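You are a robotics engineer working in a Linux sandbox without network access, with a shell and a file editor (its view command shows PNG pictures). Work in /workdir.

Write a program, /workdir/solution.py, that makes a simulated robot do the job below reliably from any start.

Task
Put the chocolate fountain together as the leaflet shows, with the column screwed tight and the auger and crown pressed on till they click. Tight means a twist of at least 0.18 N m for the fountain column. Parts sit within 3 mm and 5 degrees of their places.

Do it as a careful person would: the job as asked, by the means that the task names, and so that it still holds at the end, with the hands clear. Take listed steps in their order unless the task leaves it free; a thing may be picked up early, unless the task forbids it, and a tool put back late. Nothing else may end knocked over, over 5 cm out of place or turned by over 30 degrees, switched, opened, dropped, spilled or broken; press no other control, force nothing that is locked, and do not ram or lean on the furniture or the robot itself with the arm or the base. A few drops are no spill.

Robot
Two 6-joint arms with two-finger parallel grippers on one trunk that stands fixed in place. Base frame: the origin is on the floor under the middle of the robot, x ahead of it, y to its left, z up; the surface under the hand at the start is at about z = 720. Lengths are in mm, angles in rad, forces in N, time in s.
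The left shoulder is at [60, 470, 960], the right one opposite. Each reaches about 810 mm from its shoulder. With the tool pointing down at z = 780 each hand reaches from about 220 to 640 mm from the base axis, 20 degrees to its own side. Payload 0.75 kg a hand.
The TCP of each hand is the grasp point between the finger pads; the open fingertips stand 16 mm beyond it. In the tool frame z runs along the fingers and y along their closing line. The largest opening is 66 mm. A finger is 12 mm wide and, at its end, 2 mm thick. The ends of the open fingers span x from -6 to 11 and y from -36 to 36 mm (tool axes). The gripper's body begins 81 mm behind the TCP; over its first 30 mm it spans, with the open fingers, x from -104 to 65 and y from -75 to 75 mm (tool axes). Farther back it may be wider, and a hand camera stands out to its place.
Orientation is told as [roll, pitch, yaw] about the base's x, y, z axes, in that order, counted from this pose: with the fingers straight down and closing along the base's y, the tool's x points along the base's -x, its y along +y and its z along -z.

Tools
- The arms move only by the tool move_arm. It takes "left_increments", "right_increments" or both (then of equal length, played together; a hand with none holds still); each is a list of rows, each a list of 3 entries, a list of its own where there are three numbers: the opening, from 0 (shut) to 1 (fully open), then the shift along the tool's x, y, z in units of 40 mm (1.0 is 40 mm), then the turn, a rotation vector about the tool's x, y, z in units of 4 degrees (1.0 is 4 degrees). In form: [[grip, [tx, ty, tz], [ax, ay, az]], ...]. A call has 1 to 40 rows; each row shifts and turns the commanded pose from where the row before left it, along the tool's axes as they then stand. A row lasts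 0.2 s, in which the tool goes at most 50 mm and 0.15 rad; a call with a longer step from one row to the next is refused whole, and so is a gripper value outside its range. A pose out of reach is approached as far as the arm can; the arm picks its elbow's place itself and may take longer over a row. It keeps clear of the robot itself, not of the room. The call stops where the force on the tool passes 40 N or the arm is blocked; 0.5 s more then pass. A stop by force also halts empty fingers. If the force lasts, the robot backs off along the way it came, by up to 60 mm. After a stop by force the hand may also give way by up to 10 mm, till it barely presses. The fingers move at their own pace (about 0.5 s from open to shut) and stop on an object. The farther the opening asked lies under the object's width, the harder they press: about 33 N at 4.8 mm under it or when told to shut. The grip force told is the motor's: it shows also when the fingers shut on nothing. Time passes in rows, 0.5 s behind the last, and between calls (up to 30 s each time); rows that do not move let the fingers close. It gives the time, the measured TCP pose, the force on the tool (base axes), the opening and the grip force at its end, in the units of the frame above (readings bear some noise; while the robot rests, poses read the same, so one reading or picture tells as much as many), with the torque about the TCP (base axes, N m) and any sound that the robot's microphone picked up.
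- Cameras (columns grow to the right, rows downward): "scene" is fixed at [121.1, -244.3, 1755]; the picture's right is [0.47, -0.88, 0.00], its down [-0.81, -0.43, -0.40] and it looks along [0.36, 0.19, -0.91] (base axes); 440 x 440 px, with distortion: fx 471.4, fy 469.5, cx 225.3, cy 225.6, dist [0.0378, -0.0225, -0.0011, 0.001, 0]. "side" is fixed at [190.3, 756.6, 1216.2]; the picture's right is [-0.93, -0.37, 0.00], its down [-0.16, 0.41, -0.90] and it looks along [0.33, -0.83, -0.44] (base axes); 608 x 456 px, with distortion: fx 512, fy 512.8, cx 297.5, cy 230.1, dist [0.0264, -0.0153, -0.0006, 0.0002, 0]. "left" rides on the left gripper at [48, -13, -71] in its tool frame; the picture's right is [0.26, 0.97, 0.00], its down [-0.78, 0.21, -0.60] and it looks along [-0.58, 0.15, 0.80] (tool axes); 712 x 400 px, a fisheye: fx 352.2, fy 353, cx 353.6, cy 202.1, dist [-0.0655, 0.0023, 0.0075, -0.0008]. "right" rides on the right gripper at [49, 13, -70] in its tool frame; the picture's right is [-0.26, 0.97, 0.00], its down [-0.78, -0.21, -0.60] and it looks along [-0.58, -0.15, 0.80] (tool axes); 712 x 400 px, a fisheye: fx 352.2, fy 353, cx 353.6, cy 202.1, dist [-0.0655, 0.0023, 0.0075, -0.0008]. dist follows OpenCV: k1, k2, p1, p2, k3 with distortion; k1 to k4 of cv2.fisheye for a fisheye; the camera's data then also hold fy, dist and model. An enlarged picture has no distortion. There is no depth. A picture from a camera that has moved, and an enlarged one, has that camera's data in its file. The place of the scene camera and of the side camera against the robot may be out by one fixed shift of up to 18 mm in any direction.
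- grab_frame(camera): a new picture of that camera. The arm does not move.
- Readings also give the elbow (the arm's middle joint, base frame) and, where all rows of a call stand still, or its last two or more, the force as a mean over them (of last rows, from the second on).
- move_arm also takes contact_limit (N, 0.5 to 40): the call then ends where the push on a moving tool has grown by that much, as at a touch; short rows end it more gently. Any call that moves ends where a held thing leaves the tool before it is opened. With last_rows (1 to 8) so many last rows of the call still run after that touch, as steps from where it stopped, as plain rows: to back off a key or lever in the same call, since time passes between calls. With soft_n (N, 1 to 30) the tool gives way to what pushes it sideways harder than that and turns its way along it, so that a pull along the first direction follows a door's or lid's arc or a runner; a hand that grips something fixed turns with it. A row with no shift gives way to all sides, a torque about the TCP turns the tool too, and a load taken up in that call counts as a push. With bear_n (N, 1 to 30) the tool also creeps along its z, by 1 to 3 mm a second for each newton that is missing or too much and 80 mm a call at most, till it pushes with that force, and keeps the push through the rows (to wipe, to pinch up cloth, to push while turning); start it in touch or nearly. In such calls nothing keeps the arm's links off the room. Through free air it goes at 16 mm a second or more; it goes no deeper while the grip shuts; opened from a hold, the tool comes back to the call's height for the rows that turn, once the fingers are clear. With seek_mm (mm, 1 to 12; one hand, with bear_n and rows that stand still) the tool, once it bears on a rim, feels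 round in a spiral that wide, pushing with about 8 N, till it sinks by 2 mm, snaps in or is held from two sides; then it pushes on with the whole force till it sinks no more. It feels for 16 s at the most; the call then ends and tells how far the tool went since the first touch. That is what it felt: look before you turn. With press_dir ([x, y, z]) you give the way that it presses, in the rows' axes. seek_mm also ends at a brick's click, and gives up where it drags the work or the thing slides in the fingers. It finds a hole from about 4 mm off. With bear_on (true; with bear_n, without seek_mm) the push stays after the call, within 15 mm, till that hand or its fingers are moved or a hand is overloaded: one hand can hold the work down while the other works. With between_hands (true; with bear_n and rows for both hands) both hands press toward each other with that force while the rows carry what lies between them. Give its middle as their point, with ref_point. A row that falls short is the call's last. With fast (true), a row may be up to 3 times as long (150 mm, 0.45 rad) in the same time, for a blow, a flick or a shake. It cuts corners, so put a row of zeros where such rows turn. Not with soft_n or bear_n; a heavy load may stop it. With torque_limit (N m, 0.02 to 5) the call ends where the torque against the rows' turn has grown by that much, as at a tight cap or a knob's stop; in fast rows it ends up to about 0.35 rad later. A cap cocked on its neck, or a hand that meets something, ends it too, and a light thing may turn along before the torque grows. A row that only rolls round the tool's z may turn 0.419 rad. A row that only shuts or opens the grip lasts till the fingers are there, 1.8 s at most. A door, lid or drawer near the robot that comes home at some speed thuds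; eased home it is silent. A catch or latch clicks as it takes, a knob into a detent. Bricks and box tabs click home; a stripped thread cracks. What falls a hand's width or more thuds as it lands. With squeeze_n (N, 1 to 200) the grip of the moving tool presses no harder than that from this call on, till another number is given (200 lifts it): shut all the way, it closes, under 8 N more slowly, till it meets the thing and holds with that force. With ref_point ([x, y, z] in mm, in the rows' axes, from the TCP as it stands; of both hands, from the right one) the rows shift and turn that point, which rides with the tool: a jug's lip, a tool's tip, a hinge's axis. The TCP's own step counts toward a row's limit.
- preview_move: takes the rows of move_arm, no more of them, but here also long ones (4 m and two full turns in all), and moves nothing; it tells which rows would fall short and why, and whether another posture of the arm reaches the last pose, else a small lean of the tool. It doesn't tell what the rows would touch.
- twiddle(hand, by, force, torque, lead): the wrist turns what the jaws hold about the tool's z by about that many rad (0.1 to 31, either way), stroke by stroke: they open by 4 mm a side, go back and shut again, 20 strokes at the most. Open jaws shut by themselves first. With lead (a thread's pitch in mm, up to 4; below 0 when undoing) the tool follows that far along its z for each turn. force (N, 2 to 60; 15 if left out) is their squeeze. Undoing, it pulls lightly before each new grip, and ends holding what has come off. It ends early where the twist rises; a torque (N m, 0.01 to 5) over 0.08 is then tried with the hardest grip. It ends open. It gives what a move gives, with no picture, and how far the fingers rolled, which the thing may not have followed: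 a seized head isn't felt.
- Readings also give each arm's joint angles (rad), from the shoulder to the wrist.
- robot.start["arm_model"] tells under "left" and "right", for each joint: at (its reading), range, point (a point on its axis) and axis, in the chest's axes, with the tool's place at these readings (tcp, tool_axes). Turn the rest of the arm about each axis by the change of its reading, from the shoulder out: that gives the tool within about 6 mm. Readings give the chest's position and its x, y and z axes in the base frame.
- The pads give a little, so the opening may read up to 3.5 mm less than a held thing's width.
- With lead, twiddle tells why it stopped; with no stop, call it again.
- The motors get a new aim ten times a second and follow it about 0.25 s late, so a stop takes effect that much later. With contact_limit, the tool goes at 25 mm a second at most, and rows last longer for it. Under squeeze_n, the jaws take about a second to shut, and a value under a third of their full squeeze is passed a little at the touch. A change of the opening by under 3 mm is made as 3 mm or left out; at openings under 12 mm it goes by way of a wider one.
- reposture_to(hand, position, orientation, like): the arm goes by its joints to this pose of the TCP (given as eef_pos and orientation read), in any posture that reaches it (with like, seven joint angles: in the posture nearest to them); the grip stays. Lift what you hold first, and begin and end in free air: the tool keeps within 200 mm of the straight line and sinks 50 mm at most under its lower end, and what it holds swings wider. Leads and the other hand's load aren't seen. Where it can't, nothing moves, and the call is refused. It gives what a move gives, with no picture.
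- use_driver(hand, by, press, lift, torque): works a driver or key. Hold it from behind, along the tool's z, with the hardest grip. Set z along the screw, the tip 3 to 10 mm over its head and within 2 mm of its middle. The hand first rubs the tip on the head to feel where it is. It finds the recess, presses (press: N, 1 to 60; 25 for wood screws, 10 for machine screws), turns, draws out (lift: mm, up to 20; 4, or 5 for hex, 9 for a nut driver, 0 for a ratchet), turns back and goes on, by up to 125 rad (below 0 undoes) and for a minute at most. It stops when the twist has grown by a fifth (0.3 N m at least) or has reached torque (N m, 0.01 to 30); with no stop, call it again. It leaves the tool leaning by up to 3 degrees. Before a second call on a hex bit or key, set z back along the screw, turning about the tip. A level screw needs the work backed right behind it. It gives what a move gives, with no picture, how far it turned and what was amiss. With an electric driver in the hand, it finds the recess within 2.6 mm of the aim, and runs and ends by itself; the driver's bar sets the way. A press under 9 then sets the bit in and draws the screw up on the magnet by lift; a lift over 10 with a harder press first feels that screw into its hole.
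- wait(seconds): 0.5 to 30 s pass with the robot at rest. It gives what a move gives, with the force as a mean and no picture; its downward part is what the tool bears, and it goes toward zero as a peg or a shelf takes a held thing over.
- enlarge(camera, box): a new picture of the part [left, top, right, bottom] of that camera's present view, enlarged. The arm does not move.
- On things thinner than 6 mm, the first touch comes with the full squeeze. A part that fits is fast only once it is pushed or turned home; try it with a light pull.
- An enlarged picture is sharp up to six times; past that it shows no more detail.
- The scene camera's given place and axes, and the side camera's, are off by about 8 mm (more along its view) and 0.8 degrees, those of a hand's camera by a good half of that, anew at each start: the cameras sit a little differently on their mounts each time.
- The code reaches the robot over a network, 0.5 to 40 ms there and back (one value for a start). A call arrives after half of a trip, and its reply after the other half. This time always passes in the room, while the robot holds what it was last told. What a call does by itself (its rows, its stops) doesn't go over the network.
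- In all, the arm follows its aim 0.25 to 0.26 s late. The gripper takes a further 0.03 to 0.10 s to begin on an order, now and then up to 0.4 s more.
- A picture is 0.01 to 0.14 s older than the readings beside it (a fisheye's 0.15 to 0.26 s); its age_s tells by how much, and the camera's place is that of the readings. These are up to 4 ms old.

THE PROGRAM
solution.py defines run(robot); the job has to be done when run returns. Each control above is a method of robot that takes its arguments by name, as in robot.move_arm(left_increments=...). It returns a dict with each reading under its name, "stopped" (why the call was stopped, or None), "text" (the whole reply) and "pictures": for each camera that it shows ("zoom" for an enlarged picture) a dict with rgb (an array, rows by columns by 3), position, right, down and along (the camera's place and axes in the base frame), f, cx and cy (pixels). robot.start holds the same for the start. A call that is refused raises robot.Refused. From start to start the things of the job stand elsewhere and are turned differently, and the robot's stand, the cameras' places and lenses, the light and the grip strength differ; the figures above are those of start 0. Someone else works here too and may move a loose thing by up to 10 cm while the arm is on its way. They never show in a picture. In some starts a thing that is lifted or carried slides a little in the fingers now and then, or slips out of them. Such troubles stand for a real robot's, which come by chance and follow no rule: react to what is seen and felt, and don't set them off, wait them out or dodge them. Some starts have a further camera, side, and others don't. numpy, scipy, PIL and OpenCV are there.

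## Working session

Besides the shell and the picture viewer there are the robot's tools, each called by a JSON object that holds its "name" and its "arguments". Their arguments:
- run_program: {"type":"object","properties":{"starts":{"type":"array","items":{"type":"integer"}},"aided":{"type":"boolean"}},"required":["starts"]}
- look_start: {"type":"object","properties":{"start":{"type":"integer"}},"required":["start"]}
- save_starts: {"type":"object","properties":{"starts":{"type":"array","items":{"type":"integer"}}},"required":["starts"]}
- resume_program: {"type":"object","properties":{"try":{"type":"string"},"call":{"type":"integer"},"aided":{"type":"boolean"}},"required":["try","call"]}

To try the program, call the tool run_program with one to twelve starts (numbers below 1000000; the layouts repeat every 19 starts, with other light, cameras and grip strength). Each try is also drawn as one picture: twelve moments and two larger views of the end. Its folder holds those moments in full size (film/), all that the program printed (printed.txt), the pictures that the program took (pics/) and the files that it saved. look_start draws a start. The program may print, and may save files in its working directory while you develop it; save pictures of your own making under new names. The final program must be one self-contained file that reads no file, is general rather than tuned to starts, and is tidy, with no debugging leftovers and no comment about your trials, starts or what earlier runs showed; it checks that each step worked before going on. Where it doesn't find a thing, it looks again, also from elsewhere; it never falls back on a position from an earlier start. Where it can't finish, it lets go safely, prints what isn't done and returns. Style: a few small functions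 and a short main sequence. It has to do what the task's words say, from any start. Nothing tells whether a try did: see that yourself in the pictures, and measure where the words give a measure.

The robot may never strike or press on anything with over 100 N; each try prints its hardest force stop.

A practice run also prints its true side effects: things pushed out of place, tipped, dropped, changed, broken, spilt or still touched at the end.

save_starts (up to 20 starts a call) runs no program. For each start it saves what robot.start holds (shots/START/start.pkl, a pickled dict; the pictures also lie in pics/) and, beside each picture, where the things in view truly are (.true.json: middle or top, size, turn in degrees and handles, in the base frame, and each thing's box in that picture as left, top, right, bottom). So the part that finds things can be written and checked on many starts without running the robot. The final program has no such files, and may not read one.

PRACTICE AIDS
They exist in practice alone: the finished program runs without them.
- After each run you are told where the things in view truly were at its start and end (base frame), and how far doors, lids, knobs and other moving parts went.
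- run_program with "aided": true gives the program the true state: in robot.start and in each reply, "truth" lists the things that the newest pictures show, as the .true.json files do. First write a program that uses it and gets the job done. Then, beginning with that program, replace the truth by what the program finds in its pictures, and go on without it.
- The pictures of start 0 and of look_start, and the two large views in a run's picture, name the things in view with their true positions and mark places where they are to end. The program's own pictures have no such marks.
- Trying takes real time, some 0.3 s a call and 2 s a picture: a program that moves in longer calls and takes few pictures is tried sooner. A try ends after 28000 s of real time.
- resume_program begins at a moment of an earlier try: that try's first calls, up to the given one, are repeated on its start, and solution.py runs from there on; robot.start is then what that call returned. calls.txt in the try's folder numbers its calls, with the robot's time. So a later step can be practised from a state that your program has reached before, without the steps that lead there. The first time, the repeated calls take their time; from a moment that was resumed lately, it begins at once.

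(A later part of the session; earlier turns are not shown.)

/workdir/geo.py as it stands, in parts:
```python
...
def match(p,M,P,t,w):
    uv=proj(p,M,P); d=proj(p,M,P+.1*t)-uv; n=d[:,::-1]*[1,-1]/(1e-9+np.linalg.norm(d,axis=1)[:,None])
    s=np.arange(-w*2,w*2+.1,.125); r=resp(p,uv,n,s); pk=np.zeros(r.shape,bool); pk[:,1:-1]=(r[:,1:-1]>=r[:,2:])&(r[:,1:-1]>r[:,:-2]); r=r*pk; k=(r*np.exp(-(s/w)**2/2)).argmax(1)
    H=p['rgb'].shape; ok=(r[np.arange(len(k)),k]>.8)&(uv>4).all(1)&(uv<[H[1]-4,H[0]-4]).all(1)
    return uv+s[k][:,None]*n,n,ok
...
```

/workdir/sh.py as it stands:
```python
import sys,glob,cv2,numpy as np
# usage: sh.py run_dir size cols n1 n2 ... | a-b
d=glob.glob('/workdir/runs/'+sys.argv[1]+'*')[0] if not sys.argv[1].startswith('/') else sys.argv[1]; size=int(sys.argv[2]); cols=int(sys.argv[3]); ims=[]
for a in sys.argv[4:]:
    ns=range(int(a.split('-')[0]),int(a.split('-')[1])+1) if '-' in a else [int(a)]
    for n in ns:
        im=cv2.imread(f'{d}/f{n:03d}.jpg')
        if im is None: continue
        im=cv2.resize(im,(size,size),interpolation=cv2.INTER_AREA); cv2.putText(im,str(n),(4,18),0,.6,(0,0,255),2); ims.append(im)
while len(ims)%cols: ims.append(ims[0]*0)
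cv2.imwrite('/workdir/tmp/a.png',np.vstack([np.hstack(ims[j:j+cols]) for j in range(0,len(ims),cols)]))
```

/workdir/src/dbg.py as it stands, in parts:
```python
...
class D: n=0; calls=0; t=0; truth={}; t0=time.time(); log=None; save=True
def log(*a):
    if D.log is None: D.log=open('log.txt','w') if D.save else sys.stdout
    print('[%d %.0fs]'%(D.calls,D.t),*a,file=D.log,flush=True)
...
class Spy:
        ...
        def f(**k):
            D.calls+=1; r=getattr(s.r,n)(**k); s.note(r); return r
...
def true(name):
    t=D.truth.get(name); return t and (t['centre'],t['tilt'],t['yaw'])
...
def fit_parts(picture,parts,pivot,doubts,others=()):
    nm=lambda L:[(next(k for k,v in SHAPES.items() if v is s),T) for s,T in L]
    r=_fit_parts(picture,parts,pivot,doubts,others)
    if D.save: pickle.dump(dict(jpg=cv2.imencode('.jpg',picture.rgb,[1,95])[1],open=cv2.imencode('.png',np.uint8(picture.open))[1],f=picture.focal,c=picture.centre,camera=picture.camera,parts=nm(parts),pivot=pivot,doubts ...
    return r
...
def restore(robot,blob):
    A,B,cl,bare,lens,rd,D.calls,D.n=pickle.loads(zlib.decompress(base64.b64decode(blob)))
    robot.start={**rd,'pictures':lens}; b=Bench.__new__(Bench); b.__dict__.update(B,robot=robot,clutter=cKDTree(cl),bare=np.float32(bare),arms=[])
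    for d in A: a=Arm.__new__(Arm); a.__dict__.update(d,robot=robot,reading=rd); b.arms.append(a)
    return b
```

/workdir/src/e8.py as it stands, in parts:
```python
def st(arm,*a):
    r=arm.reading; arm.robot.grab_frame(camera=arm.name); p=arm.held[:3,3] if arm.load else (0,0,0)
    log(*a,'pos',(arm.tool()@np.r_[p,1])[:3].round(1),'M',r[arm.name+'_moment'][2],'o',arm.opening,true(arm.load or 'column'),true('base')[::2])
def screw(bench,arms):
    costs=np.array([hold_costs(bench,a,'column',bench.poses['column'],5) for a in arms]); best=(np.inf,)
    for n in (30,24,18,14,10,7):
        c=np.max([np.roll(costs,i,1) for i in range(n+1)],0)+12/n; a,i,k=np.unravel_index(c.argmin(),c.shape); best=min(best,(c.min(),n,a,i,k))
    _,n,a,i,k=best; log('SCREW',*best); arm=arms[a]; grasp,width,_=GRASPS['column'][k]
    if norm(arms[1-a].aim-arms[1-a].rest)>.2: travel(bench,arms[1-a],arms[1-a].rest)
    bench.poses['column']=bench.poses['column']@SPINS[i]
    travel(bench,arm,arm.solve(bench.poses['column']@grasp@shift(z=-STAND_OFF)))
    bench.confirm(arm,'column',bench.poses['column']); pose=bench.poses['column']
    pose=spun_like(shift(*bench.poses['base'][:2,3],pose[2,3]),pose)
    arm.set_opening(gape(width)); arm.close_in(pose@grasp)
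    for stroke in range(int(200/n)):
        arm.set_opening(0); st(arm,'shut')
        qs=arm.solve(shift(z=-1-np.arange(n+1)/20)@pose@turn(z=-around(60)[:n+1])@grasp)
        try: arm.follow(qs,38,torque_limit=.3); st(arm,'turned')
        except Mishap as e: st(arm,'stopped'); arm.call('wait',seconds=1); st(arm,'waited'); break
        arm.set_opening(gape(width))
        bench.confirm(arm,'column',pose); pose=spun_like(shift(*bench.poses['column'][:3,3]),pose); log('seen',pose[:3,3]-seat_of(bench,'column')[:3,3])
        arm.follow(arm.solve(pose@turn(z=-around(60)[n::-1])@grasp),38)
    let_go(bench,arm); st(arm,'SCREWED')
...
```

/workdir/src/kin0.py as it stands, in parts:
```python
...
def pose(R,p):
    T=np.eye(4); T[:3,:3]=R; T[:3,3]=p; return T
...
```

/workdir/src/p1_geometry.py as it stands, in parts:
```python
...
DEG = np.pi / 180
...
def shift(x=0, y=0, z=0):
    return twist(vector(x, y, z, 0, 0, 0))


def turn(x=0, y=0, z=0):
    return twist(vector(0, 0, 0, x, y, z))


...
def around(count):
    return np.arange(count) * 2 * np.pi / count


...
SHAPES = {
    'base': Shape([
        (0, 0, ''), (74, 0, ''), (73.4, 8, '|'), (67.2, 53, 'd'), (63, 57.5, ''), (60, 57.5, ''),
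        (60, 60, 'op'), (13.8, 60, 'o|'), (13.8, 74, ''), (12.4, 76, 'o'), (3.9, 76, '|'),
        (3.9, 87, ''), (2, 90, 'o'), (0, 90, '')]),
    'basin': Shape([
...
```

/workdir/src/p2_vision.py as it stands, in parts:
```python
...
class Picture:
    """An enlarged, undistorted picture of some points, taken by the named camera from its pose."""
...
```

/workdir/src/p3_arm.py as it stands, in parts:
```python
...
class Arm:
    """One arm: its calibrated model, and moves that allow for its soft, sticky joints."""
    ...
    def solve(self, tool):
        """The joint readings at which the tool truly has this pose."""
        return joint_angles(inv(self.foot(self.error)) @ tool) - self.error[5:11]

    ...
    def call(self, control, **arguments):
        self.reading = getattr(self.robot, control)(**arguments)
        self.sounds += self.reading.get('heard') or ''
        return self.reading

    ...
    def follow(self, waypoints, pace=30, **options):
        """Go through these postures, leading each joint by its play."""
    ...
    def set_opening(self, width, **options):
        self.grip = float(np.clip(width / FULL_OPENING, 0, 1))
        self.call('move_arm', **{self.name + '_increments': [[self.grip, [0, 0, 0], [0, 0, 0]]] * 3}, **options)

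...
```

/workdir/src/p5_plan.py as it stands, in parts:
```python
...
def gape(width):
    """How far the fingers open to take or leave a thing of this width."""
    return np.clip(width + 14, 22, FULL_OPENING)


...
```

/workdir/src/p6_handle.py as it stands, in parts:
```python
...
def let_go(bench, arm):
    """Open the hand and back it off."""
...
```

```bash
cd /workdir && ./lg 019_start19 "SCREW" 90 | grep -v "fit\|shut" | head -36; echo; ./lg 019_start20 "SCREW" | grep -v "shut" | cut -c1-150; ./lg 019_start27 "PLAN"
```

```text
[230 284s] SCREW 1.0783959142664203 18 0 59 0
[241 300s] turned pos [579.6 -101.6 914.1] M 0.21 o 28.9 ([584,-121,855],0,155) ([584,-121,765],-145)
[244 303s] seen [0.23 -0.56 4.6]
[249 315s] turned pos [578.5 -101.3 912.5] M 0.2 o 29.3 ([584,-121,854],0,46) ([584,-121,765],-145)
[252 318s] seen [-0.06 -0.28 4.36]
[257 329s] turned pos [578.7 -101.4 911.8] M 0.23 o 29.3 ([584,-121,853],0,-62) ([584,-121,765],-145)
[260 332s] seen [0.07 -0.39 3.53]
[265 344s] turned pos [578.8 -101.5 911.9] M 0.23 o 29.3 ([584,-121,852],0,-169) ([584,-121,765],-145)
[268 346s] seen [-0.25 -0.21 2.62]
[273 358s] turned pos [578.5 -101.4 911.1] M 0.23 o 28.9 ([584,-121,852],0,83) ([584,-121,765],-145)
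[276 361s] seen [-0.25 -0.21 2.62]
[281 373s] turned pos [579. -101.7 910.9] M 0.19 o 28.9 ([584,-121,851],0,-25) ([584,-121,765],-145)
[284 376s] seen [-0.19 -0.53 0.91]
[289 387s] turned pos [576.5 -98.6 909.] M 0.22 o 28.9 ([585,-119,850],0,-49) ([585,-119,765],-148)
[292 390s] seen [0.94 1.43 0.38]
[297 402s] turned pos [583.1 -104.1 909.8] M 0.37 o 27.7 ([582,-122,850],0,-116) ([582,-122,765],-156)
[300 405s] seen [-2.17 -1.06 0.07]
[305 418s] turned pos [579.3 -109.7 910.7] M 0.35 o 24.3 ([568,-125,851],1,-147) ([567,-126,766],173)
[308 421s] seen [-16.2 -6.15 -0.74]
[313 433s] turned pos [569.2 -118.6 908.] M 0.43 o 25.1 ([561,-134,850],0,-177) ([561,-134,765],143)
[316 436s] seen [-22.94 -13.44 -0.1]
[321 449s] turned pos [561.6 -125.6 911.1] M 0.45 o 24.3 ([550,-141,851],2,147) ([547,-142,766],107)
[324 452s] seen [-38.17 -21.42 0.05]
[330 464s] SCREWED pos [540.1 -158.5 946.7] M 0.05 o 66.1 ([546,-142,850],0,147) ([546,-142,765],107)
[331 464s] CHECKPOINT column
[331 464s] PLAN large tier right 0.6900120296327982 True
[342 480s] held [0.4 -0.1 0.7 -0.1 -0.1 0.5]
[347 487s] NOT SEEN
[348 487s] lined 84 pos [544.9 -123.1 915.3] M -0.01 o 48.6 ([550,-143,931],1,40) ([546,-142,765],107)
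[348 487s] sink [3.3 -3.1 17.2 0.] -1.6
[349 489s] sink [1.2 -0.5 11.3 0.] 3.4
[350 490s] sink [-0.2 -0.4 3.9 0.] 1.7
[351 491s] sink [0.2 -0.3 3.2 1.3] 2.5
[352 491s] sink [-0.3 -0.1 0.3 0.4] 3.3
[353 492s] sink [0.1 -0.2 -0.2 1.9] 1.5
[354 492s] entered -0.18251727719973587 pos [540.7 -122.5 897.9] M 0.02 o 48.6 ([546,-142,913],1,40) ([546,-142,765],107)

[242 297s] SCREW 1.1172690370754774 30 0 0 2
[245 303s] fit 41 column m=0.82 z=2.2 [0.3 -1. 0.2 2.1 1.3 -0.1]
[253 318s] turned pos [314.4 -311.6 910.7] M 0.16 o 29.1 ([301,-310,855],0,133) ([301,-310,765],-104)
[256 320s] fit 42 column m=0.81 z=1.0 [0.3 -0.6 -2.1 0.1 0.1 -0.]
[256 320s] seen [0.11 -0.48 4.4]
[261 339s] turned pos [314.9 -312.3 906.8] M 0.11 o 29.1 ([301,-310,853],0,-46) ([301,-310,765],-104)
[264 342s] fit 43 column m=0.79 z=0.7 [0.3 -0.3 -1.5 0.1 -0. -0.]
[264 342s] seen [0.42 -0.71 2.88]
[269 359s] turned pos [313.9 -310.6 904.4] M 0.11 o 29.1 ([301,-309,852],0,134) ([301,-309,765],-104)
[272 361s] fit 44 column m=0.81 z=0.6 [-0.3 0.5 -1.3 0.1 0.1 -0.]
[272 361s] seen [0.1 -0.12 1.59]
[277 376s] turned pos [313.7 -311.3 903.1] M 0.1 o 29.1 ([300,-309,850],0,-45) ([300,-309,765],-104)
[280 379s] fit 45 column m=0.84 z=0.9 [-0.3 -0.2 -1.8 0.2 0.1 -0.]
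[280 379s] seen [-0.3 -0.05 -0.25]
[285 394s] turned pos [316. -309.2 898.9] M 0.36 o 35.0 ([303,-307,850],0,-88) ([303,-307,765],-137)
[288 397s] fit 46 column m=0.84 z=0.7 [2.4 1.4 0. 0.2 0. -0.]
[288 397s] seen [2.04 1.51 -0.22]
[292 410s] >> {'stopped': 'stopped in row 19 (right hand): the held thing left the tool; the commanded pose is now the measured one','stopped in row 1
[293 410s] stopped pos [318.4 -303.1 901.4] M -0.04 o 0.0 ([329,-292,852],3,-107) ([325,-294,768],-155)
[295 411s] waited pos [318.2 -303.1 901.4] M 0.0 o 0.0 ([329,-292,852],3,-107) ([325,-294,768],-155)
[300 417s] SCREWED pos [319.5 -300.7 960.3] M 0.03 o 65.9 ([322,-294,850],0,-107) ([322,-294,765],-155)
[301 418s] CHECKPOINT column
[301 418s] PLAN large tier right 0.7042669918462127 True
[304 423s] fit 47 large m=0.93 z=0.2 [-0.2 0.3 0.3 0.1 0. 0.]
[312 433s] fit 48 large m=0.99 z=1.1 [1.4 1.5 0.5 0.4 -0.3 0.]
[312 433s] held [-1. 0.1 0. 0.1 -0.1 -0.4]
[316 441s] fit 49 large m=0.98 z=0.0 [0. 0. 0. -0. 0. 0.]
[316 441s] fit 50 base+basin+auger+column m=0.26 z=0.4 [0.4 0. -0.4 -0. -0. 0.]
[317 441s] fit 51 base+basin+auger+column m=0.35 z=2.1 [4.4 4.6 -0. -0. 0. 0.]
[317 441s] NOT SEEN
[318 441s] lined 84 pos [316.1 -305.6 919.9] M 0.05 o 49.4 ([304,-307,935],1,81) ([322,-294,765],-155)
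[318 441s] sink [2.3 -0.1 22.8 0.] 3.8
[319 442s] sink [1. -0.2 20.5 0.] 4.1
[320 443s] sink [0.4 -0.4 19. 0.5] 4.7
[321 444s] sink [-0.3 -0.4 16.7 0.2] 3.0
[322 445s] sink [-0.1 -0.5 15.7 1.2] 3.9
[323 445s] sink [0.1 -0.6 13.6 1.1] 4.1
[324 446s] sink [0.7 -0.3 10.4 0.] 4.6
[325 447s] sink [0.8 -0.2 9.9 1.4] 5.3
[326 448s] sink [0.9 -0.1 8.6 2.1] 5.1
[327 448s] sink [0.2 0.9 6.3 1.9] 4.9
[328 449s] sink [-0.9 0.3 3.5 1.1] 3.7
[329 450s] sink [0. -0.5 2.2 1.8] 6.3
[330 450s] sink [0.9 -0.8 1.8 3.4] 9.5
[331 451s] sink [1.2 -0.7 0.4 4.] 11.0
[332 452s] sink [1.3 -0.7 -0.4 5.2] 13.6
[334 453s] entered -0.3791387866961031 pos [315.6 -306.6 896.8] M -0.09 o 48.8 ([306,-306,912],22,76) ([322,-294,765],-155)
[335 455s] >> {'stopped': 'stopped in row 7 (right hand): the force on the tool passed its limit at 46 N (the readings are from after the stop); the c
[50 104s] PLAN basin right 0.3761182571486106 True
[53 110s] fit 23 basin m=0.99 z=0.0 [-0.1 0.1 0. -0. -0. -0.]
[61 121s] fit 24 basin m=0.95 z=0.9 [-0.8 -0. 0.8 0.3 -0.4 2.6]
[61 121s] held [-4.5 -1.7 0.1 -0.4 -0.7 2.5]
[65 128s] fit 25 basin m=0.47 z=1.3 [-0.3 -0. -0.5 -4.8 -1.4 0.5]
```

```bash
cd /workdir && ls runs/019_start19/ck* runs/019_start20/ck*; cat > rs <<'E'
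#!/bin/bash
# rs RUN N files...: build with checkpoint N of RUN embedded as BLOB
cd /workdir; echo "BLOB='$(cat runs/$1/ck$2.txt)'" > src/blob.py; shift; shift; ./mk p1_geometry p2_vision p3_arm p4_bench p5_plan p6_handle "$@" blob
E
chmod +x rs; python3 - <<'E'
s=open('/workdir/src/e8.py').read()
s=s[:s.index("    for stroke in")]+'''    total=0
    def line(*a):
        r=arm.call('wait',seconds=.6); arm.robot.grab_frame(camera=arm.name); c,b=true('column'),true('base')
        log(*a,'M',r[arm.name+'_moment'],'F',r[arm.name+'_ft_force'],arm.opening,r[arm.name+'_grip_force'],'col',c[0][2],c[2]-b[2],'base',b,'spinlag',round((arm.q-arm.commanded)[5]*1e3))
    log(D.truth['column'])
    while 1:
        m=min(n,(690-total)//6)
        if m==0:
            for d in (4,8,12): arm.follow([arm.solve(pose@turn(z=-d*DEG)@grasp)],10); line('open',d)
            arm.follow([arm.solve(pose@grasp)],20)
        arm.set_opening(0)
        if m==0:
            for d in range(4,n*6,4): arm.follow([arm.solve(pose@turn(z=-d*DEG)@grasp)],10); line('fine',690+d)
            break
        arm.follow(arm.solve(shift(z=-1-np.arange(m+1)/20)@pose@turn(z=-around(60)[:m+1])@grasp),38); total+=6*m; line(total)
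        arm.set_opening(gape(width)); pose=shift(z=-m/20)@pose
        arm.follow(arm.solve(pose@turn(z=-around(60)[m::-1])@grasp),38)
    let_go(bench,arm); st(arm,'SCREWED')
def run(robot):
    robot=Spy(robot); bench=restore(robot,BLOB); screw(bench,bench.arms)
'''
open('/workdir/src/e10.py','w').write(s)
E
./rs 019_start19 230 dbg e10
```

```text
runs/019_start19/ck135.txt
runs/019_start19/ck230.txt
runs/019_start19/ck331.txt
runs/019_start19/ck434.txt
runs/019_start19/ck50.txt
runs/019_start19/ck544.txt
runs/019_start19/ck613.txt
runs/019_start19/ck90.txt
runs/019_start20/ck145.txt
runs/019_start20/ck242.txt
runs/019_start20/ck301.txt
runs/019_start20/ck52.txt
runs/019_start20/ck93.txt
```

{"name": "resume_program", "arguments": {"try": "019_start19", "call": 230, "aided": true}}

```text
start 19: the program ran to its end; ended at 465 s after 143 calls; force stops 0; side effects: none; picture: runs/020_start19/film.png
truly, at the start (base frame, mm): fountain base middle [584.0, -121.0, 765.0], turned -145.0 degrees; fountain basin middle [406.0, -358.0, 738.0], turned -167.0 degrees; large fountain tier middle [365.0, -18.0, 735.0], turned 71.0 degrees; middle fountain tier middle [527.0, 70.0, 735.0], turned 89.0 degrees; small fountain tier middle [547.0, 238.0, 735.0], turned -99.0 degrees; fountain auger middle [569.0, -385.0, 790.0], turned 109.0 degrees; fountain column middle [381.0, -203.0, 742.0], turned -178.0 degrees; fountain crown middle [388.0, 295.0, 732.0], turned -71.0 degrees; drying peg middle [569.0, -385.0, 733.0], turned 109.0 degrees
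truly, at the end (base frame, mm): fountain base middle [582.0, -121.0, 765.0], turned -151.0 degrees; fountain basin middle [582.0, -120.0, 798.0], turned 58.0 degrees; large fountain tier middle [365.0, -18.0, 735.0], turned 71.0 degrees; middle fountain tier middle [527.0, 70.0, 735.0], turned 89.0 degrees; small fountain tier middle [547.0, 238.0, 735.0], turned -99.0 degrees; fountain auger middle [582.0, -121.0, 852.0], turned 96.0 degrees; fountain column middle [582.0, -121.0, 850.0], turned -111.0 degrees; fountain crown middle [388.0, 295.0, 732.0], turned -71.0 degrees; drying peg middle [567.0, -385.0, 733.0], turned 109.0 degrees; fountain leaflet middle [852.0, 136.0, 853.0], turned -87.0 degrees; tea towel middle [852.0, -284.0, 721.0], its own corners [[993.0, -413.0, 722.0], [984.0, -153.0, 721.0], [721.0, -159.0, 721.0], [730.0, -419.0, 721.0]], 100% lying open; tub lid middle [410.0, 726.0, 774.0], turned 124.0 degrees
```

```bash
cd /workdir && ./lg 020 SCREW
```

```text
[230 284s] SCREW 1.0783959142664203 18 0 59 0
[233 287s] fit 39 column m=0.84 z=1.6 [-0.9 -0. -3.1 -0.3 -0.4 -0.1]
[237 295s] {'name': 'fountain column','centre': [584,-121,856],'size': [48,48,132],'yaw': -97,'tilt': 0,'foot_top_z': [790,922]}
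[241 302s] 108 M [0.54,-0.19,0.18] F [-8.8,-11.2,-2.2] 28.9 32.3 col 855.0 302.0 base ([584,-121,765],0,-145) spinlag 3
[247 315s] 216 M [0.38,-0.06,0.22] F [-10.9,-12,1.4] 29.3 31.7 col 854.0 194.0 base ([584,-121,765],0,-145) spinlag -6
[253 329s] 324 M [0.34,-0.1,0.2] F [-10,-12.1,0.7] 28.9 32.5 col 853.0 87.0 base ([584,-121,765],0,-145) spinlag -4
[259 342s] 432 M [0.29,-0.17,0.21] F [-10.5,-13.2,0.7] 28.9 31.9 col 852.0 -20.0 base ([584,-121,765],0,-145) spinlag -2
[265 356s] 540 M [0.33,-0.12,0.19] F [-9.4,-11.4,-0.3] 28.9 32.2 col 852.0 232.0 base ([584,-121,765],0,-145) spinlag -4
[271 369s] 648 M [0.34,-0.1,0.21] F [-10.5,-11.8,0.2] 28.9 31.2 col 851.0 123.0 base ([584,-121,765],0,-145) spinlag -7
[277 380s] 690 M [-0.05,0.31,0.12] F [17.2,8.7,-0.7] 29.3 32.0 col 850.0 81.0 base ([584,-121,765],0,-145) spinlag -4
[282 387s] open 4 M [-0.1,0.06,0.08] F [16.6,6.3,-2.5] 44.5 0.1 col 850.0 81.0 base ([584,-121,765],0,-145) spinlag 4
[285 389s] open 8 M [0.06,0.13,0.06] F [12.1,4.7,-3.6] 44.5 0.0 col 850.0 81.0 base ([584,-121,765],0,-145) spinlag 2
[288 392s] open 12 M [0,0.29,0.15] F [19.1,8.1,-2.6] 44.5 0.1 col 850.0 81.0 base ([584,-121,765],0,-145) spinlag -6
[293 397s] fine 694 M [0.03,0.04,0.13] F [13.3,4.8,0.8] 29.3 32.2 col 850.0 77.0 base ([584,-121,765],0,-145) spinlag -10
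[296 399s] fine 698 M [0.11,0.13,0.21] F [17.2,6.1,1.3] 29.3 31.7 col 850.0 73.0 base ([584,-121,765],0,-145) spinlag -8
[299 402s] fine 702 M [-0.03,0.21,0.21] F [16.3,6.3,1.5] 29.3 32.4 col 850.0 69.0 base ([584,-121,765],0,-145) spinlag -8
[302 404s] fine 706 M [0.07,0.12,0.16] F [15.1,5.4,0.4] 29.3 31.9 col 850.0 65.0 base ([584,-121,765],0,-145) spinlag -9
[305 407s] fine 710 M [0.04,0.2,0.21] F [15,6.4,-0.7] 29.3 31.8 col 850.0 61.0 base ([584,-121,765],0,-145) spinlag -5
[308 409s] fine 714 M [0.02,0.25,0.21] F [17.5,8.6,-1.6] 29.3 32.4 col 850.0 57.0 base ([584,-121,765],0,-145) spinlag -9
[311 412s] fine 718 M [0.01,0.25,0.2] F [17,7.6,-1] 29.3 32.5 col 850.0 53.0 base ([584,-121,765],0,-145) spinlag -11
[314 414s] fine 722 M [-0.03,0.25,0.16] F [16.5,8.2,-0.6] 29.3 31.8 col 850.0 50.0 base ([584,-121,765],0,-145) spinlag -12
[317 416s] fine 726 M [-0.03,0.21,0.17] F [15.7,7.6,-1.2] 29.3 31.9 col 850.0 45.0 base ([584,-121,765],0,-145) spinlag -5
[320 419s] fine 730 M [0.03,0.06,0.06] F [15.6,8.8,-0.3] 28.5 31.2 col 850.0 77.0 base ([584,-121,765],0,-148) spinlag -12
[323 421s] fine 734 M [0.05,0.18,0.04] F [15.4,7.9,0] 28.9 32.6 col 850.0 73.0 base ([584,-121,765],0,-148) spinlag -15
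[326 424s] fine 738 M [0.04,0.2,0.05] F [16.4,9.2,0.2] 28.9 32.2 col 850.0 69.0 base ([584,-121,765],0,-148) spinlag -8
[329 426s] fine 742 M [-0.15,0.39,0.06] F [16.6,9.7,0] 28.9 32.3 col 850.0 64.0 base ([584,-121,765],0,-148) spinlag -4
[332 429s] fine 746 M [0.06,0.02,-0.03] F [11.4,7.5,0.2] 28.9 32.1 col 850.0 60.0 base ([584,-121,765],0,-148) spinlag 0
[335 431s] fine 750 M [0.36,-0.31,0.06] F [-5.9,-4.4,-0.2] 28.9 31.9 col 850.0 57.0 base ([584,-121,765],0,-148) spinlag -16
[338 434s] fine 754 M [0.15,-0.05,0.06] F [-6.6,-5.6,0.3] 28.9 32.1 col 850.0 53.0 base ([584,-121,765],0,-148) spinlag -17
[341 436s] fine 758 M [0.19,-0.08,0.06] F [-7.6,-6.7,0.5] 28.9 32.2 col 850.0 49.0 base ([584,-121,765],0,-148) spinlag -15
[344 438s] fine 762 M [0.2,-0.04,0.07] F [-6.9,-7,-0.6] 28.9 31.6 col 850.0 45.0 base ([584,-121,765],0,-148) spinlag -12
[347 441s] fine 766 M [0.52,-0.09,0.35] F [-9,-9.1,-0.4] 28.9 32.1 col 850.0 42.0 base ([583,-121,765],0,-149) spinlag -27
[350 443s] fine 770 M [0.19,-0.21,0.46] F [-11,-11,1.3] 28.9 31.7 col 850.0 41.0 base ([583,-122,765],0,-150) spinlag -31
[353 446s] fine 774 M [0.33,-0.05,0.58] F [-9.8,-10.3,0.7] 29.3 32.1 col 850.0 41.0 base ([582,-121,765],0,-151) spinlag -43
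[356 448s] fine 778 M [0.24,-0.06,0.54] F [-10.2,-10.2,0.6] 29.3 32.1 col 850.0 40.0 base ([582,-121,765],0,-151) spinlag -47
[359 450s] fine 782 M [0.24,-0.07,0.46] F [-8.8,-9.8,0.8] 29.3 32.1 col 850.0 40.0 base ([582,-121,765],0,-151) spinlag -50
[362 453s] fine 786 M [0.28,-0.06,0.35] F [-9.8,-9.8,0.3] 28.9 32.2 col 850.0 40.0 base ([582,-121,765],0,-151) spinlag -30
[365 455s] fine 790 M [0.23,0,0.45] F [-10.2,-12.9,0.3] 28.9 31.9 col 850.0 40.0 base ([582,-121,765],0,-151) spinlag -39
[368 458s] fine 794 M [0.07,-0.2,0.49] F [-11.4,-12.8,-0.7] 28.9 31.0 col 850.0 40.0 base ([582,-121,765],0,-151) spinlag -41
[373 465s] SCREWED pos [542. -93.4 943.3] M 0.01 o 65.7 ([582,-121,850],0,-111) ([582,-121,765],-151)
```

```bash
cd /workdir
python3 sh.py 019_start27 500 3 23 24 25; python3 -c "
import cv2,numpy as np,glob
a=cv2.imread('tmp/a.png'); f=cv2.imread('runs/019_start27/film.png'); print(f.shape); f=f[f.shape[0]*3//5:]; f=cv2.resize(f,(1500,f.shape[0]*1500//f.shape[1])); cv2.imwrite('tmp/a.png',np.vstack([a,f]))"
```

```text
(1000, 1280, 3)
```

View /workdir/tmp/a.png

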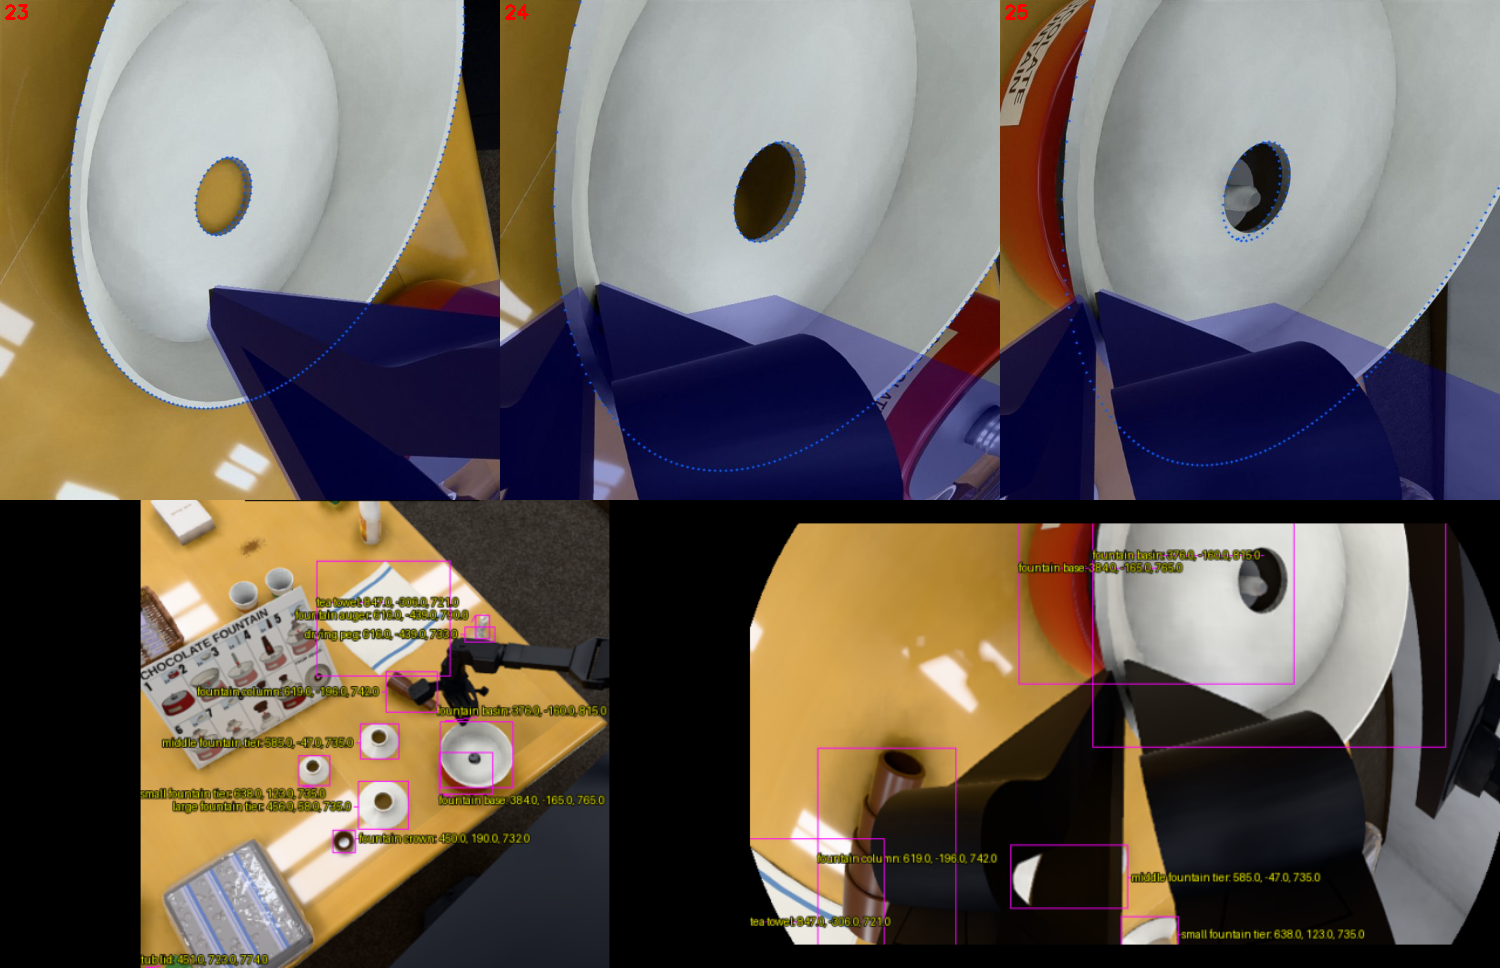

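```bash
cd /workdir && cat > fo.py <<'E'
# offline refit of saved fits
for f in ('p1_geometry','p2_vision','dbg'): exec(open(f'/workdir/src/{f}.py').read())
import glob
D.save=False
def load(fn):
    d=pickle.load(open(fn,'rb')); p=Picture.__new__(Picture); p.load(dict(rgb=cv2.imdecode(d['jpg'],1),f=d['f'],cx=d['c'][0],cy=d['c'][1]))
    p.camera=d['camera']; p.view=inv(p.camera); p.open=np.float32(cv2.imdecode(d['open'],0)); S=lambda L:[(SHAPES[n],T) for n,T in L]
    return p,S(d['parts']),d['pivot'],d['doubts'],S(d['others'])
def sheet(ims,size=400,cols=4):
    ims=[cv2.resize(i,(size,size),interpolation=cv2.INTER_AREA) for i in ims]
    while len(ims)%cols: ims.append(ims[0]*0)
    cv2.imwrite('/workdir/tmp/a.png',np.vstack([np.hstack(ims[j:j+cols]) for j in range(0,len(ims),cols)])[:,:,::-1])
E
python3 - <<'E'
exec(open('/workdir/fo.py').read())
p,parts,piv,d,o=load('/workdir/runs/019_start27/f025.pkl')
for k in (1,2,3,4):
    t=time.time(); fit_parts(p,parts,piv,d*k,o); print(time.time()-t)
E
./lg 019_start19 "PLAN large" 999 | grep -v sink | cut -c1-140
```

```text
[0 0s]   fit 1 basin m=0.47 z=1.3 [-0.2 -0.1 -0.5 -4.9 -1.3  0.5] +- [1.1 1.8 1.6 0.6 0.4]
0.19424915313720703
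[0 0s]   fit 2 basin m=0.46 z=1.1 [-2.1  0.6 -3.4 -3.3 -1.1  0.4] +- [1.7 3.5 2.7 0.8 0.7]
0.183868408203125
[0 0s]   fit 3 basin m=0.99 z=3.0 [ -7.5   2.8 -16.2   0.    1.6  -0.7] +- [2.1 5.3 1.5 0.5 0.4]
0.18144607543945312
[0 0s]   fit 4 basin m=0.99 z=2.4 [ -7.8   3.  -17.1   0.3   1.8  -0.8] +- [2.7 7.  1.3 0.4 0.4]
0.1898963451385498
[331 464s] PLAN large tier right 0.6900120296327982 True
[334 469s] fit 51 large m=0.92 z=0.1 [0.1 0.2 0.1 0. -0.1 0.]
[342 480s] fit 52 large m=0.98 z=0.6 [1. 0.8 -0. 0.1 -0. -0.]
[342 480s] held [0.4 -0.1 0.7 -0.1 -0.1 0.5]
[346 487s] fit 53 large m=0.95 z=0.0 [0. -0. -0. 0. 0. -0.]
[346 487s] fit 54 base+basin+auger+column m=0.30 z=0.3 [-0.8 -0. -0.1 -0. 0. -0.]
[347 487s] fit 55 base+basin+auger+column m=0.25 z=0.2 [-0. 0.6 -0.1 0. -0. -0.]
[347 487s] NOT SEEN
[348 487s] lined 84 pos [544.9 -123.1 915.3] M -0.01 o 48.6 ([550,-143,931],1,40) ([546,-142,765],107)
[354 492s] entered -0.18251727719973587 pos [540.7 -122.5 897.9] M 0.02 o 48.6 ([546,-142,913],1,40) ([546,-142,765],107)
[357 495s] fit 56 large m=0.97 z=0.0 [0. 0. -0. -0. 0.1 0.]
[357 495s] fit 57 base+basin+auger+column m=0.65 z=0.3 [-0.6 -0.1 0.1 -0. 0. -0.]
[357 495s] fit 58 column m=0.67 z=0.2 [0. -0. 0.1 -0. -0. 0.]
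[358 495s] lined 28 pos [540.7 -121.4 865.4] M -0.01 o 48.6 ([546,-141,881],0,40) ([546,-142,765],107)
[371 504s] entered 7.645079283197219 pos [538.1 -123.5 849.1] M -0.03 o 48.6 ([544,-143,864],1,40) ([546,-142,765],107)
[375 509s] fit 59 large m=0.98 z=0.0 [-0. 0. -0. -0. -0. 0.]
[375 509s] fit 60 base+basin+auger+column m=0.65 z=0.3 [-0.1 -0.1 0.2 -0. -0. 0.]
[375 509s] fit 61 column m=0.66 z=0.1 [0. -0. 0. -0. -0. 0.]
[376 509s] lined 28 pos [542.2 -118.5 873.9] M -0.04 o 48.6 ([547,-138,889],1,41) ([546,-142,765],107)
[391 519s] entered 5.927163955519063 pos [538.6 -123.2 848.1] M 0.01 o 48.6 ([544,-143,864],1,41) ([546,-142,765],107)
[395 524s] fit 62 large m=0.98 z=0.0 [0. -0. 0. 0. 0. -0.]
[395 524s] fit 63 base+basin+auger+column m=0.73 z=0.8 [0.1 0. -0.8 0. -0. 0.]
[395 524s] fit 64 column m=0.74 z=0.2 [0. 0. -0.1 0. -0. 0.]
[396 524s] lined 28 pos [540.8 -121.8 867.6] M -0.02 o 48.6 ([546,-141,883],1,40) ([546,-142,765],107)
[412 535s] entered -0.06760295314347786 pos [539.8 -122.8 840.7] M 0.03 o 48.3 ([545,-142,856],0,40) ([546,-142,765],107)
[428 546s] seated -0.28764066774692765 pos [541.3 -122.1 817.8] M -0.06 o 48.3 ([546,-142,834],0,40) ([546,-142,765],107)
[433 553s] END ([547,-142,833],0,40) pos [526.6 -129.3 906.7] M 0.02 o 66.1 ([546,-142,850],0,147) ([546,-142,765],107)
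[434 554s] CHECKPOINT large tier
[434 554s] PLAN middle tier left 2.0410653508680534 False
[438 572s] fit 65 middle m=0.97 z=0.1 [0.4 0.2 0.2 0. -0. 0.]
[446 582s] fit 66 middle m=1.00 z=0.4 [0.6 0.1 0. -0.5 -0.7 -0.1]
[446 582s] held [-1.9 0.1 -1.4 0. -0.2 -0.3]
[449 586s] fit 67 middle m=0.99 z=0.0 [0. 0. 0. -0. -0. -0.]
[457 596s] fit 68 middle m=0.98 z=0.4 [-1.6 0.4 -0.1 0. 0. 0.]
[457 596s] PLAN middle tier right 0.6964998871262974 True
[461 614s] fit 69 middle m=0.95 z=0.1 [0.1 0.1 0.1 0. -0. 0.]
[469 624s] fit 70 middle m=0.97 z=1.0 [-0. 2. 0.3 0.2 0. 0.]
[469 624s] held [0.4 -0.1 1.4 -0.1 -0.1 -0.3]
[473 632s] fit 71 middle m=0.98 z=0.0 [0.1 0. -0.1 0. -0. 0.]
[473 632s] fit 72 base+basin+auger+column+large m=0.39 z=0.2 [-0. -0.1 0. -0. 0. 0.]
[474 632s] fit 73 base+basin+auger+column+large m=0.62 z=0.3 [0.1 0.2 0.1 -0. 0. -0.]
[474 632s] fit 74 column m=0.26 z=0.4 [0.1 0. 0.1 -0. 0.1 -0.]
[475 632s] lined 56 pos [544.6 -121.9 918.2] M -0.04 o 43.3 ([550,-141,934],1,47) ([546,-142,765],107)
[483 638s] entered -1.001363297536841 pos [539.9 -121.9 896.7] M -0.05 o 43.3 ([546,-142,912],1,47) ([546,-142,765],107)
[486 640s] fit 75 middle m=0.98 z=0.0 [0. 0. -0. -0. 0. 0.]
[486 640s] fit 76 base+basin+auger+column+large m=0.52 z=0.1 [-0.2 -0.3 -0. -0. 0. -0.]
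[487 640s] fit 77 base+basin+auger+column+large m=0.49 z=0.1 [-0.1 0. -0. -0. 0. -0.]
[487 640s] NOT SEEN
[488 640s] lined 26 pos [540.8 -120.1 892.3] M -0.01 o 43.3 ([546,-140,908],0,48) ([546,-142,765],107)
[501 650s] entered 10.46566459872713 pos [539.2 -124.4 877.5] M 0.02 o 43.3 ([545,-144,893],0,48) ([546,-142,765],107)
[505 654s] fit 78 middle m=0.98 z=0.0 [-0. -0. 0. 0. 0. 0.]
[505 654s] fit 79 base+basin+auger+column+large m=0.50 z=0.2 [-0.3 -0.2 -0. 0. 0. -0.]
[506 654s] fit 80 base+basin+auger+column+large m=0.51 z=0.1 [-0.1 0. -0. -0. 0. -0.]
[506 654s] NOT SEEN
[507 654s] lined 26 pos [543.5 -120.4 893.8] M 0.02 o 43.3 ([549,-140,909],0,48) ([546,-142,765],107)
[522 666s] entered -0.29448960333866125 pos [540.2 -123.3 867.5] M -0.01 o 43.3 ([546,-143,883],0,48) ([546,-142,765],107)
[538 676s] seated -0.20460910294127643 pos [541.3 -122.6 845.9] M 0.06 o 43.3 ([547,-142,862],0,48) ([546,-142,765],107)
[543 683s] END ([547,-142,861],0,48) pos [528.4 -130.5 936.4] M 0.02 o 66.1 ([546,-142,850],0,147) ([546,-142,765],107)
[544 684s] CHECKPOINT middle tier
[544 684s] PLAN small tier left 1.9518360621528448 False
[548 700s] fit 81 small m=1.00 z=0.1 [-0. 0.3 0.1 -0. 0. 0.]
[556 711s] fit 82 small m=0.99 z=0.7 [0.7 1.1 -0.1 -0. -0.2 -0.1]
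[556 711s] held [1.9 0. 1.8 -0.2 -0.1 -0.3]
[559 716s] fit 83 small m=0.99 z=0.0 [0. -0. -0. -0. 0. 0.]
[567 726s] fit 84 small m=1.00 z=0.6 [-2.5 -0. -0.1 0. -0. 0.]
[567 726s] PLAN small tier right 0.6805502566661826 True
[571 744s] fit 85 small m=0.98 z=0.1 [0. 0.1 0.1 -0. 0. 0.]
[579 755s] fit 86 small m=0.98 z=0.6 [-1. 0.7 0.3 0.2 0. -0.]
[579 755s] held [-0. -0.1 0.4 -0. -0.3 -0.5]
[583 762s] fit 87 small m=0.96 z=0.0 [0. 0. -0. -0. -0.1 0.]
[583 762s] fit 88 base+basin+auger+column+large+middle m=0.28 z=0.2 [0.2 -0.3 0. -0. -0. 0.]
[584 762s] fit 89 base+basin+auger+column+large+middle m=0.62 z=0.6 [-0. 0.2 0.1 -0. 0.1 -0.]
[584 762s] fit 90 column m=0.08 z=0.4 [0.1 -0.1 0.1 0. 0.1 -0.]
[585 762s] lined 30 pos [544.9 -122.7 917.9] M -0.02 o 37.2 ([550,-142,933],1,-159) ([546,-142,765],107)
[593 769s] entered -0.7254649951726151 pos [539.9 -121.9 897.1] M 0.04 o 37.2 ([546,-141,912],1,-159) ([546,-142,765],107)
[607 778s] seated 7.867910210358218 pos [539.5 -122.5 880.] M 0.04 o 37.2 ([545,-142,895],1,-159) ([546,-142,765],107)
[612 784s] END ([546,-142,887],0,-159) pos [527.9 -126.4 974.1] M -0.02 o 66.1 ([546,-142,850],0,147) ([546,-142,765],107)
[613 786s] CHECKPOINT small tier
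[613 786s] PLAN crown left 1.4877383594175804 False
[617 800s] fit 91 crown m=1.00 z=0.1 [-0. 0.3 0.2 0. 0. -0.]
[625 810s] fit 92 crown m=0.99 z=0.6 [1.1 -0.2 -0.3 -0. -0. -0.2]
[625 810s] held [-2. 0.1 -0.9 -0.2 0.3 -0.2]
[628 815s] fit 93 crown m=0.99 z=0.0 [0. -0. -0. 0. 0. -0.]
[636 825s] fit 94 crown m=0.98 z=0.6 [-2.3 -0.6 0.2 0. -0. -0.]
[636 825s] PLAN crown right 0.22270867859462942 True
[640 843s] fit 95 crown m=0.98 z=0.2 [-0.4 -0.3 0.2 -0.1 0. 0.]
[648 854s] fit 96 crown m=0.98 z=0.7 [0.8 1.1 0.2 -0.1 -0.1 0.]
[648 854s] held [-0.3 0. 0.2 -0. 0.2 -0.4]
[652 861s] fit 97 crown m=0.98 z=0.0 [0. 0. -0. 0. -0. 0.]
[652 861s] fit 98 base+basin+auger+column+large+middle+small m=0.36 z=0.2 [0. -0.5 -0.2 0. -0. 0.]
[653 861s] fit 99 base+basin+auger+column+large+middle+small m=0.43 z=0.6 [-0.2 -0.1 -0.2 -0. 0. -0.]
[653 861s] NOT SEEN
[654 861s] lined 8 pos [546.3 -124.2 933.9] M -0.06 o 49.4 ([552,-144,946],0,-118) ([546,-142,765],107)
[661 866s] entered -0.8946125673684264 pos [540. -122.2 910.9] M 0.02 o 49.4 ([546,-142,923],1,-118) ([546,-142,765],107)
[665 868s] seated -0.002789320953979768 pos [540.7 -121.8 908.3] M 0.0 o 49.4 ([546,-141,920],1,-118) ([546,-142,765],107)
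[666 872s] >> {'heard': 'snap'}
[668 873s] pushed 18 snap pos [540.1 -122.5 907.1] M -0.02 o 49.4 ([546,-142,919],0,-118) ([546,-142,765],107)
[673 879s] END ([546,-142,919],0,-118) pos [527.2 -124.3 994.2] M 0.0 o 66.1 ([546,-142,850],0,147) ([546,-142,765],107)
```

```bash
cd /workdir && cat > sk <<'E'
#!/usr/bin/env python3
# sk RUN from to : sink traces, transposed
import sys,re,glob,numpy as np
rows=[]
for l in open(glob.glob(f'/workdir/runs/{sys.argv[1]}*/log.txt')[0]):
    m=re.match(r'\[(\d+) ',l)
    if not m or not int(sys.argv[2])<=int(m[1])<=int(sys.argv[3]): continue
    if 'sink' in l: rows.append([float(x) for x in re.findall(r'-?\d+\.\d*',l.split('sink')[1])])
    elif rows:
        for n,c in zip(('rad','tan','z','lag','Fz'),np.array(rows).T): print(n,*('%g'%(v if n!='Fz' else round(v)) for v in c))
        rows=[]; print(l[:30])
E
chmod +x sk; ./sk 019_start19 358 429; ./sk 019_start19 488 523;  ./sk 019_start19 594 608; python3 sh.py 019_start19 380 4 54 55 57 76 77 88 98 99
```

```text
rad 1.3 0.5 0.2 0.7 -0.6 -0.4 0.3 0.8 0.7 0.2 -0 0.5
tan 0.4 0.5 -0.4 -0.7 -0.7 -0.7 -0.6 -0.5 -0.7 0.1 0.3 0.4
z 23.1 20.1 17.9 17.5 14.2 14.2 14.1 13.5 12.1 9.3 8.1 7.6
lag 0 0 0 1.6 0.3 2.3 4.2 5.6 6.2 5.4 6.2 7.7
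Fz 1 1 1 1 2 1 3 2 2 2 2 4
[371 504s] entered 7.645079283
rad 4.3 2.4 -0.1 0.4 0.2 0.4 0.1 -0.4 0.3 0.1 0.4 -0 -0.4 0.1
tan 1.8 1.8 -0.1 -0 -1 -0.9 -0.8 -0.8 -0.7 -0.7 -0.3 0.2 -0.1 0.2
z 31.3 25.7 20.4 20.2 18.6 17.3 15.6 14.2 14.4 12.5 11.3 8.9 7.4 5.9
lag 0 0 0 1.8 2.2 2.9 3.2 3.8 6 6.1 6.9 6.5 7 7.5
Fz 4 4 2 2 3 2 2 3 4 3 4 4 4 4
[391 519s] entered 5.927163955
rad 1.3 2.1 0.1 0.5 -0.6 0 0.7 0.4 0.4 0.5 -1.3 -0.9 -0.3 -0 0.2
tan -0 -0.2 0.1 0 0 0.1 -0 0.1 -0.2 0.1 -0.2 -0.3 -0.1 -0.3 -0.2
z 26 24.4 19 18.6 16.3 15.6 15.4 13.4 11.9 10.4 6.2 6.2 3.7 1.6 -0.1
lag 0 0.4 0 1.6 1.3 2.7 4.5 4.5 4.9 5.5 3.3 5.3 4.8 4.7 5
Fz 1 4 2 3 2 4 4 4 4 3 2 5 4 4 4
[412 535s] entered -0.06760295
rad -0.2 -0.2 0.1 0.7 -0.2 0.5 -0 0.4 0.7 0.5 0.6 0.9 0.4 0.5 1.3
tan -0.2 -0.2 -0.2 -0.1 -0.3 -0.3 -0.2 -0.3 -0.5 -0.3 -0.1 -0.4 -0.2 -0.3 -0.5
z 22.6 22.6 22.5 21.2 17.3 17 14 12.7 11.4 9.2 6.3 4.5 2.5 0.7 -0.3
lag 0 2 3.9 4.6 2.7 4.4 3.4 4.1 4.8 4.6 3.7 3.9 3.9 4.1 5.1
Fz 0 3 2 4 4 4 3 4 3 4 3 2 4 2 9
[428 546s] seated -0.287640667
rad 1.9 1.6 0.6 -1.1 -0.4 -0 0.7 0.5 -0.5 -0.4 0.2 0.3
tan 1.2 0.7 -1.3 -1.1 -1.1 -1.4 -0.8 -0.8 0.2 0.7 0.6 -1.4
z 24.6 22 21.5 19.5 19.4 18.1 18.2 16.2 13.2 12.1 11.1 10.5
lag 0 0 1.5 1.5 3.4 4 6.1 6.1 5.1 6 7 8.4
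Fz -1 0 1 0 1 1 1 2 1 0 1 1
[501 650s] entered 10.46566459
rad 4 1.8 -0.2 0.1 -0.1 -0.1 0.3 -0.3 -0 0.5 0.1 -0.1 -0.1 0.2
tan -0.6 -0.8 0.7 0.8 -2 -1.8 -1.8 -0.5 -0.4 -0.4 0.6 0.1 0.4 -1.3
z 26.1 20.4 14.6 13.2 11.8 10.6 9.6 7.4 6.2 6.1 3.8 2.1 0.6 -0.3
lag 0 0 0 0.6 1.2 2 3 2.8 3.6 5.5 5.2 5.5 6 7.1
Fz 3 3 3 2 3 3 3 3 3 4 3 3 4 4
[522 666s] entered -0.29448960
rad 0.3 0.2 0.1 0.5 -0.1 0.3 0.4 0.2 0.4 0.2 0.7 0.5
tan -0.1 0 -0 -0.1 -0.4 -0 -0 -0.1 -0.3 -0.2 -0.1 -0.1
z 24 22 20.2 19.3 16.7 15.8 15.1 12.8 11.3 9.4 8.7 7.9
lag 1.2 1.2 1.4 2.5 1.9 3 4.3 4 4.5 4.6 5.9 7.1
Fz 3 3 4 4 3 3 4 3 4 4 5 4
[607 778s] seated 7.8679102103
```

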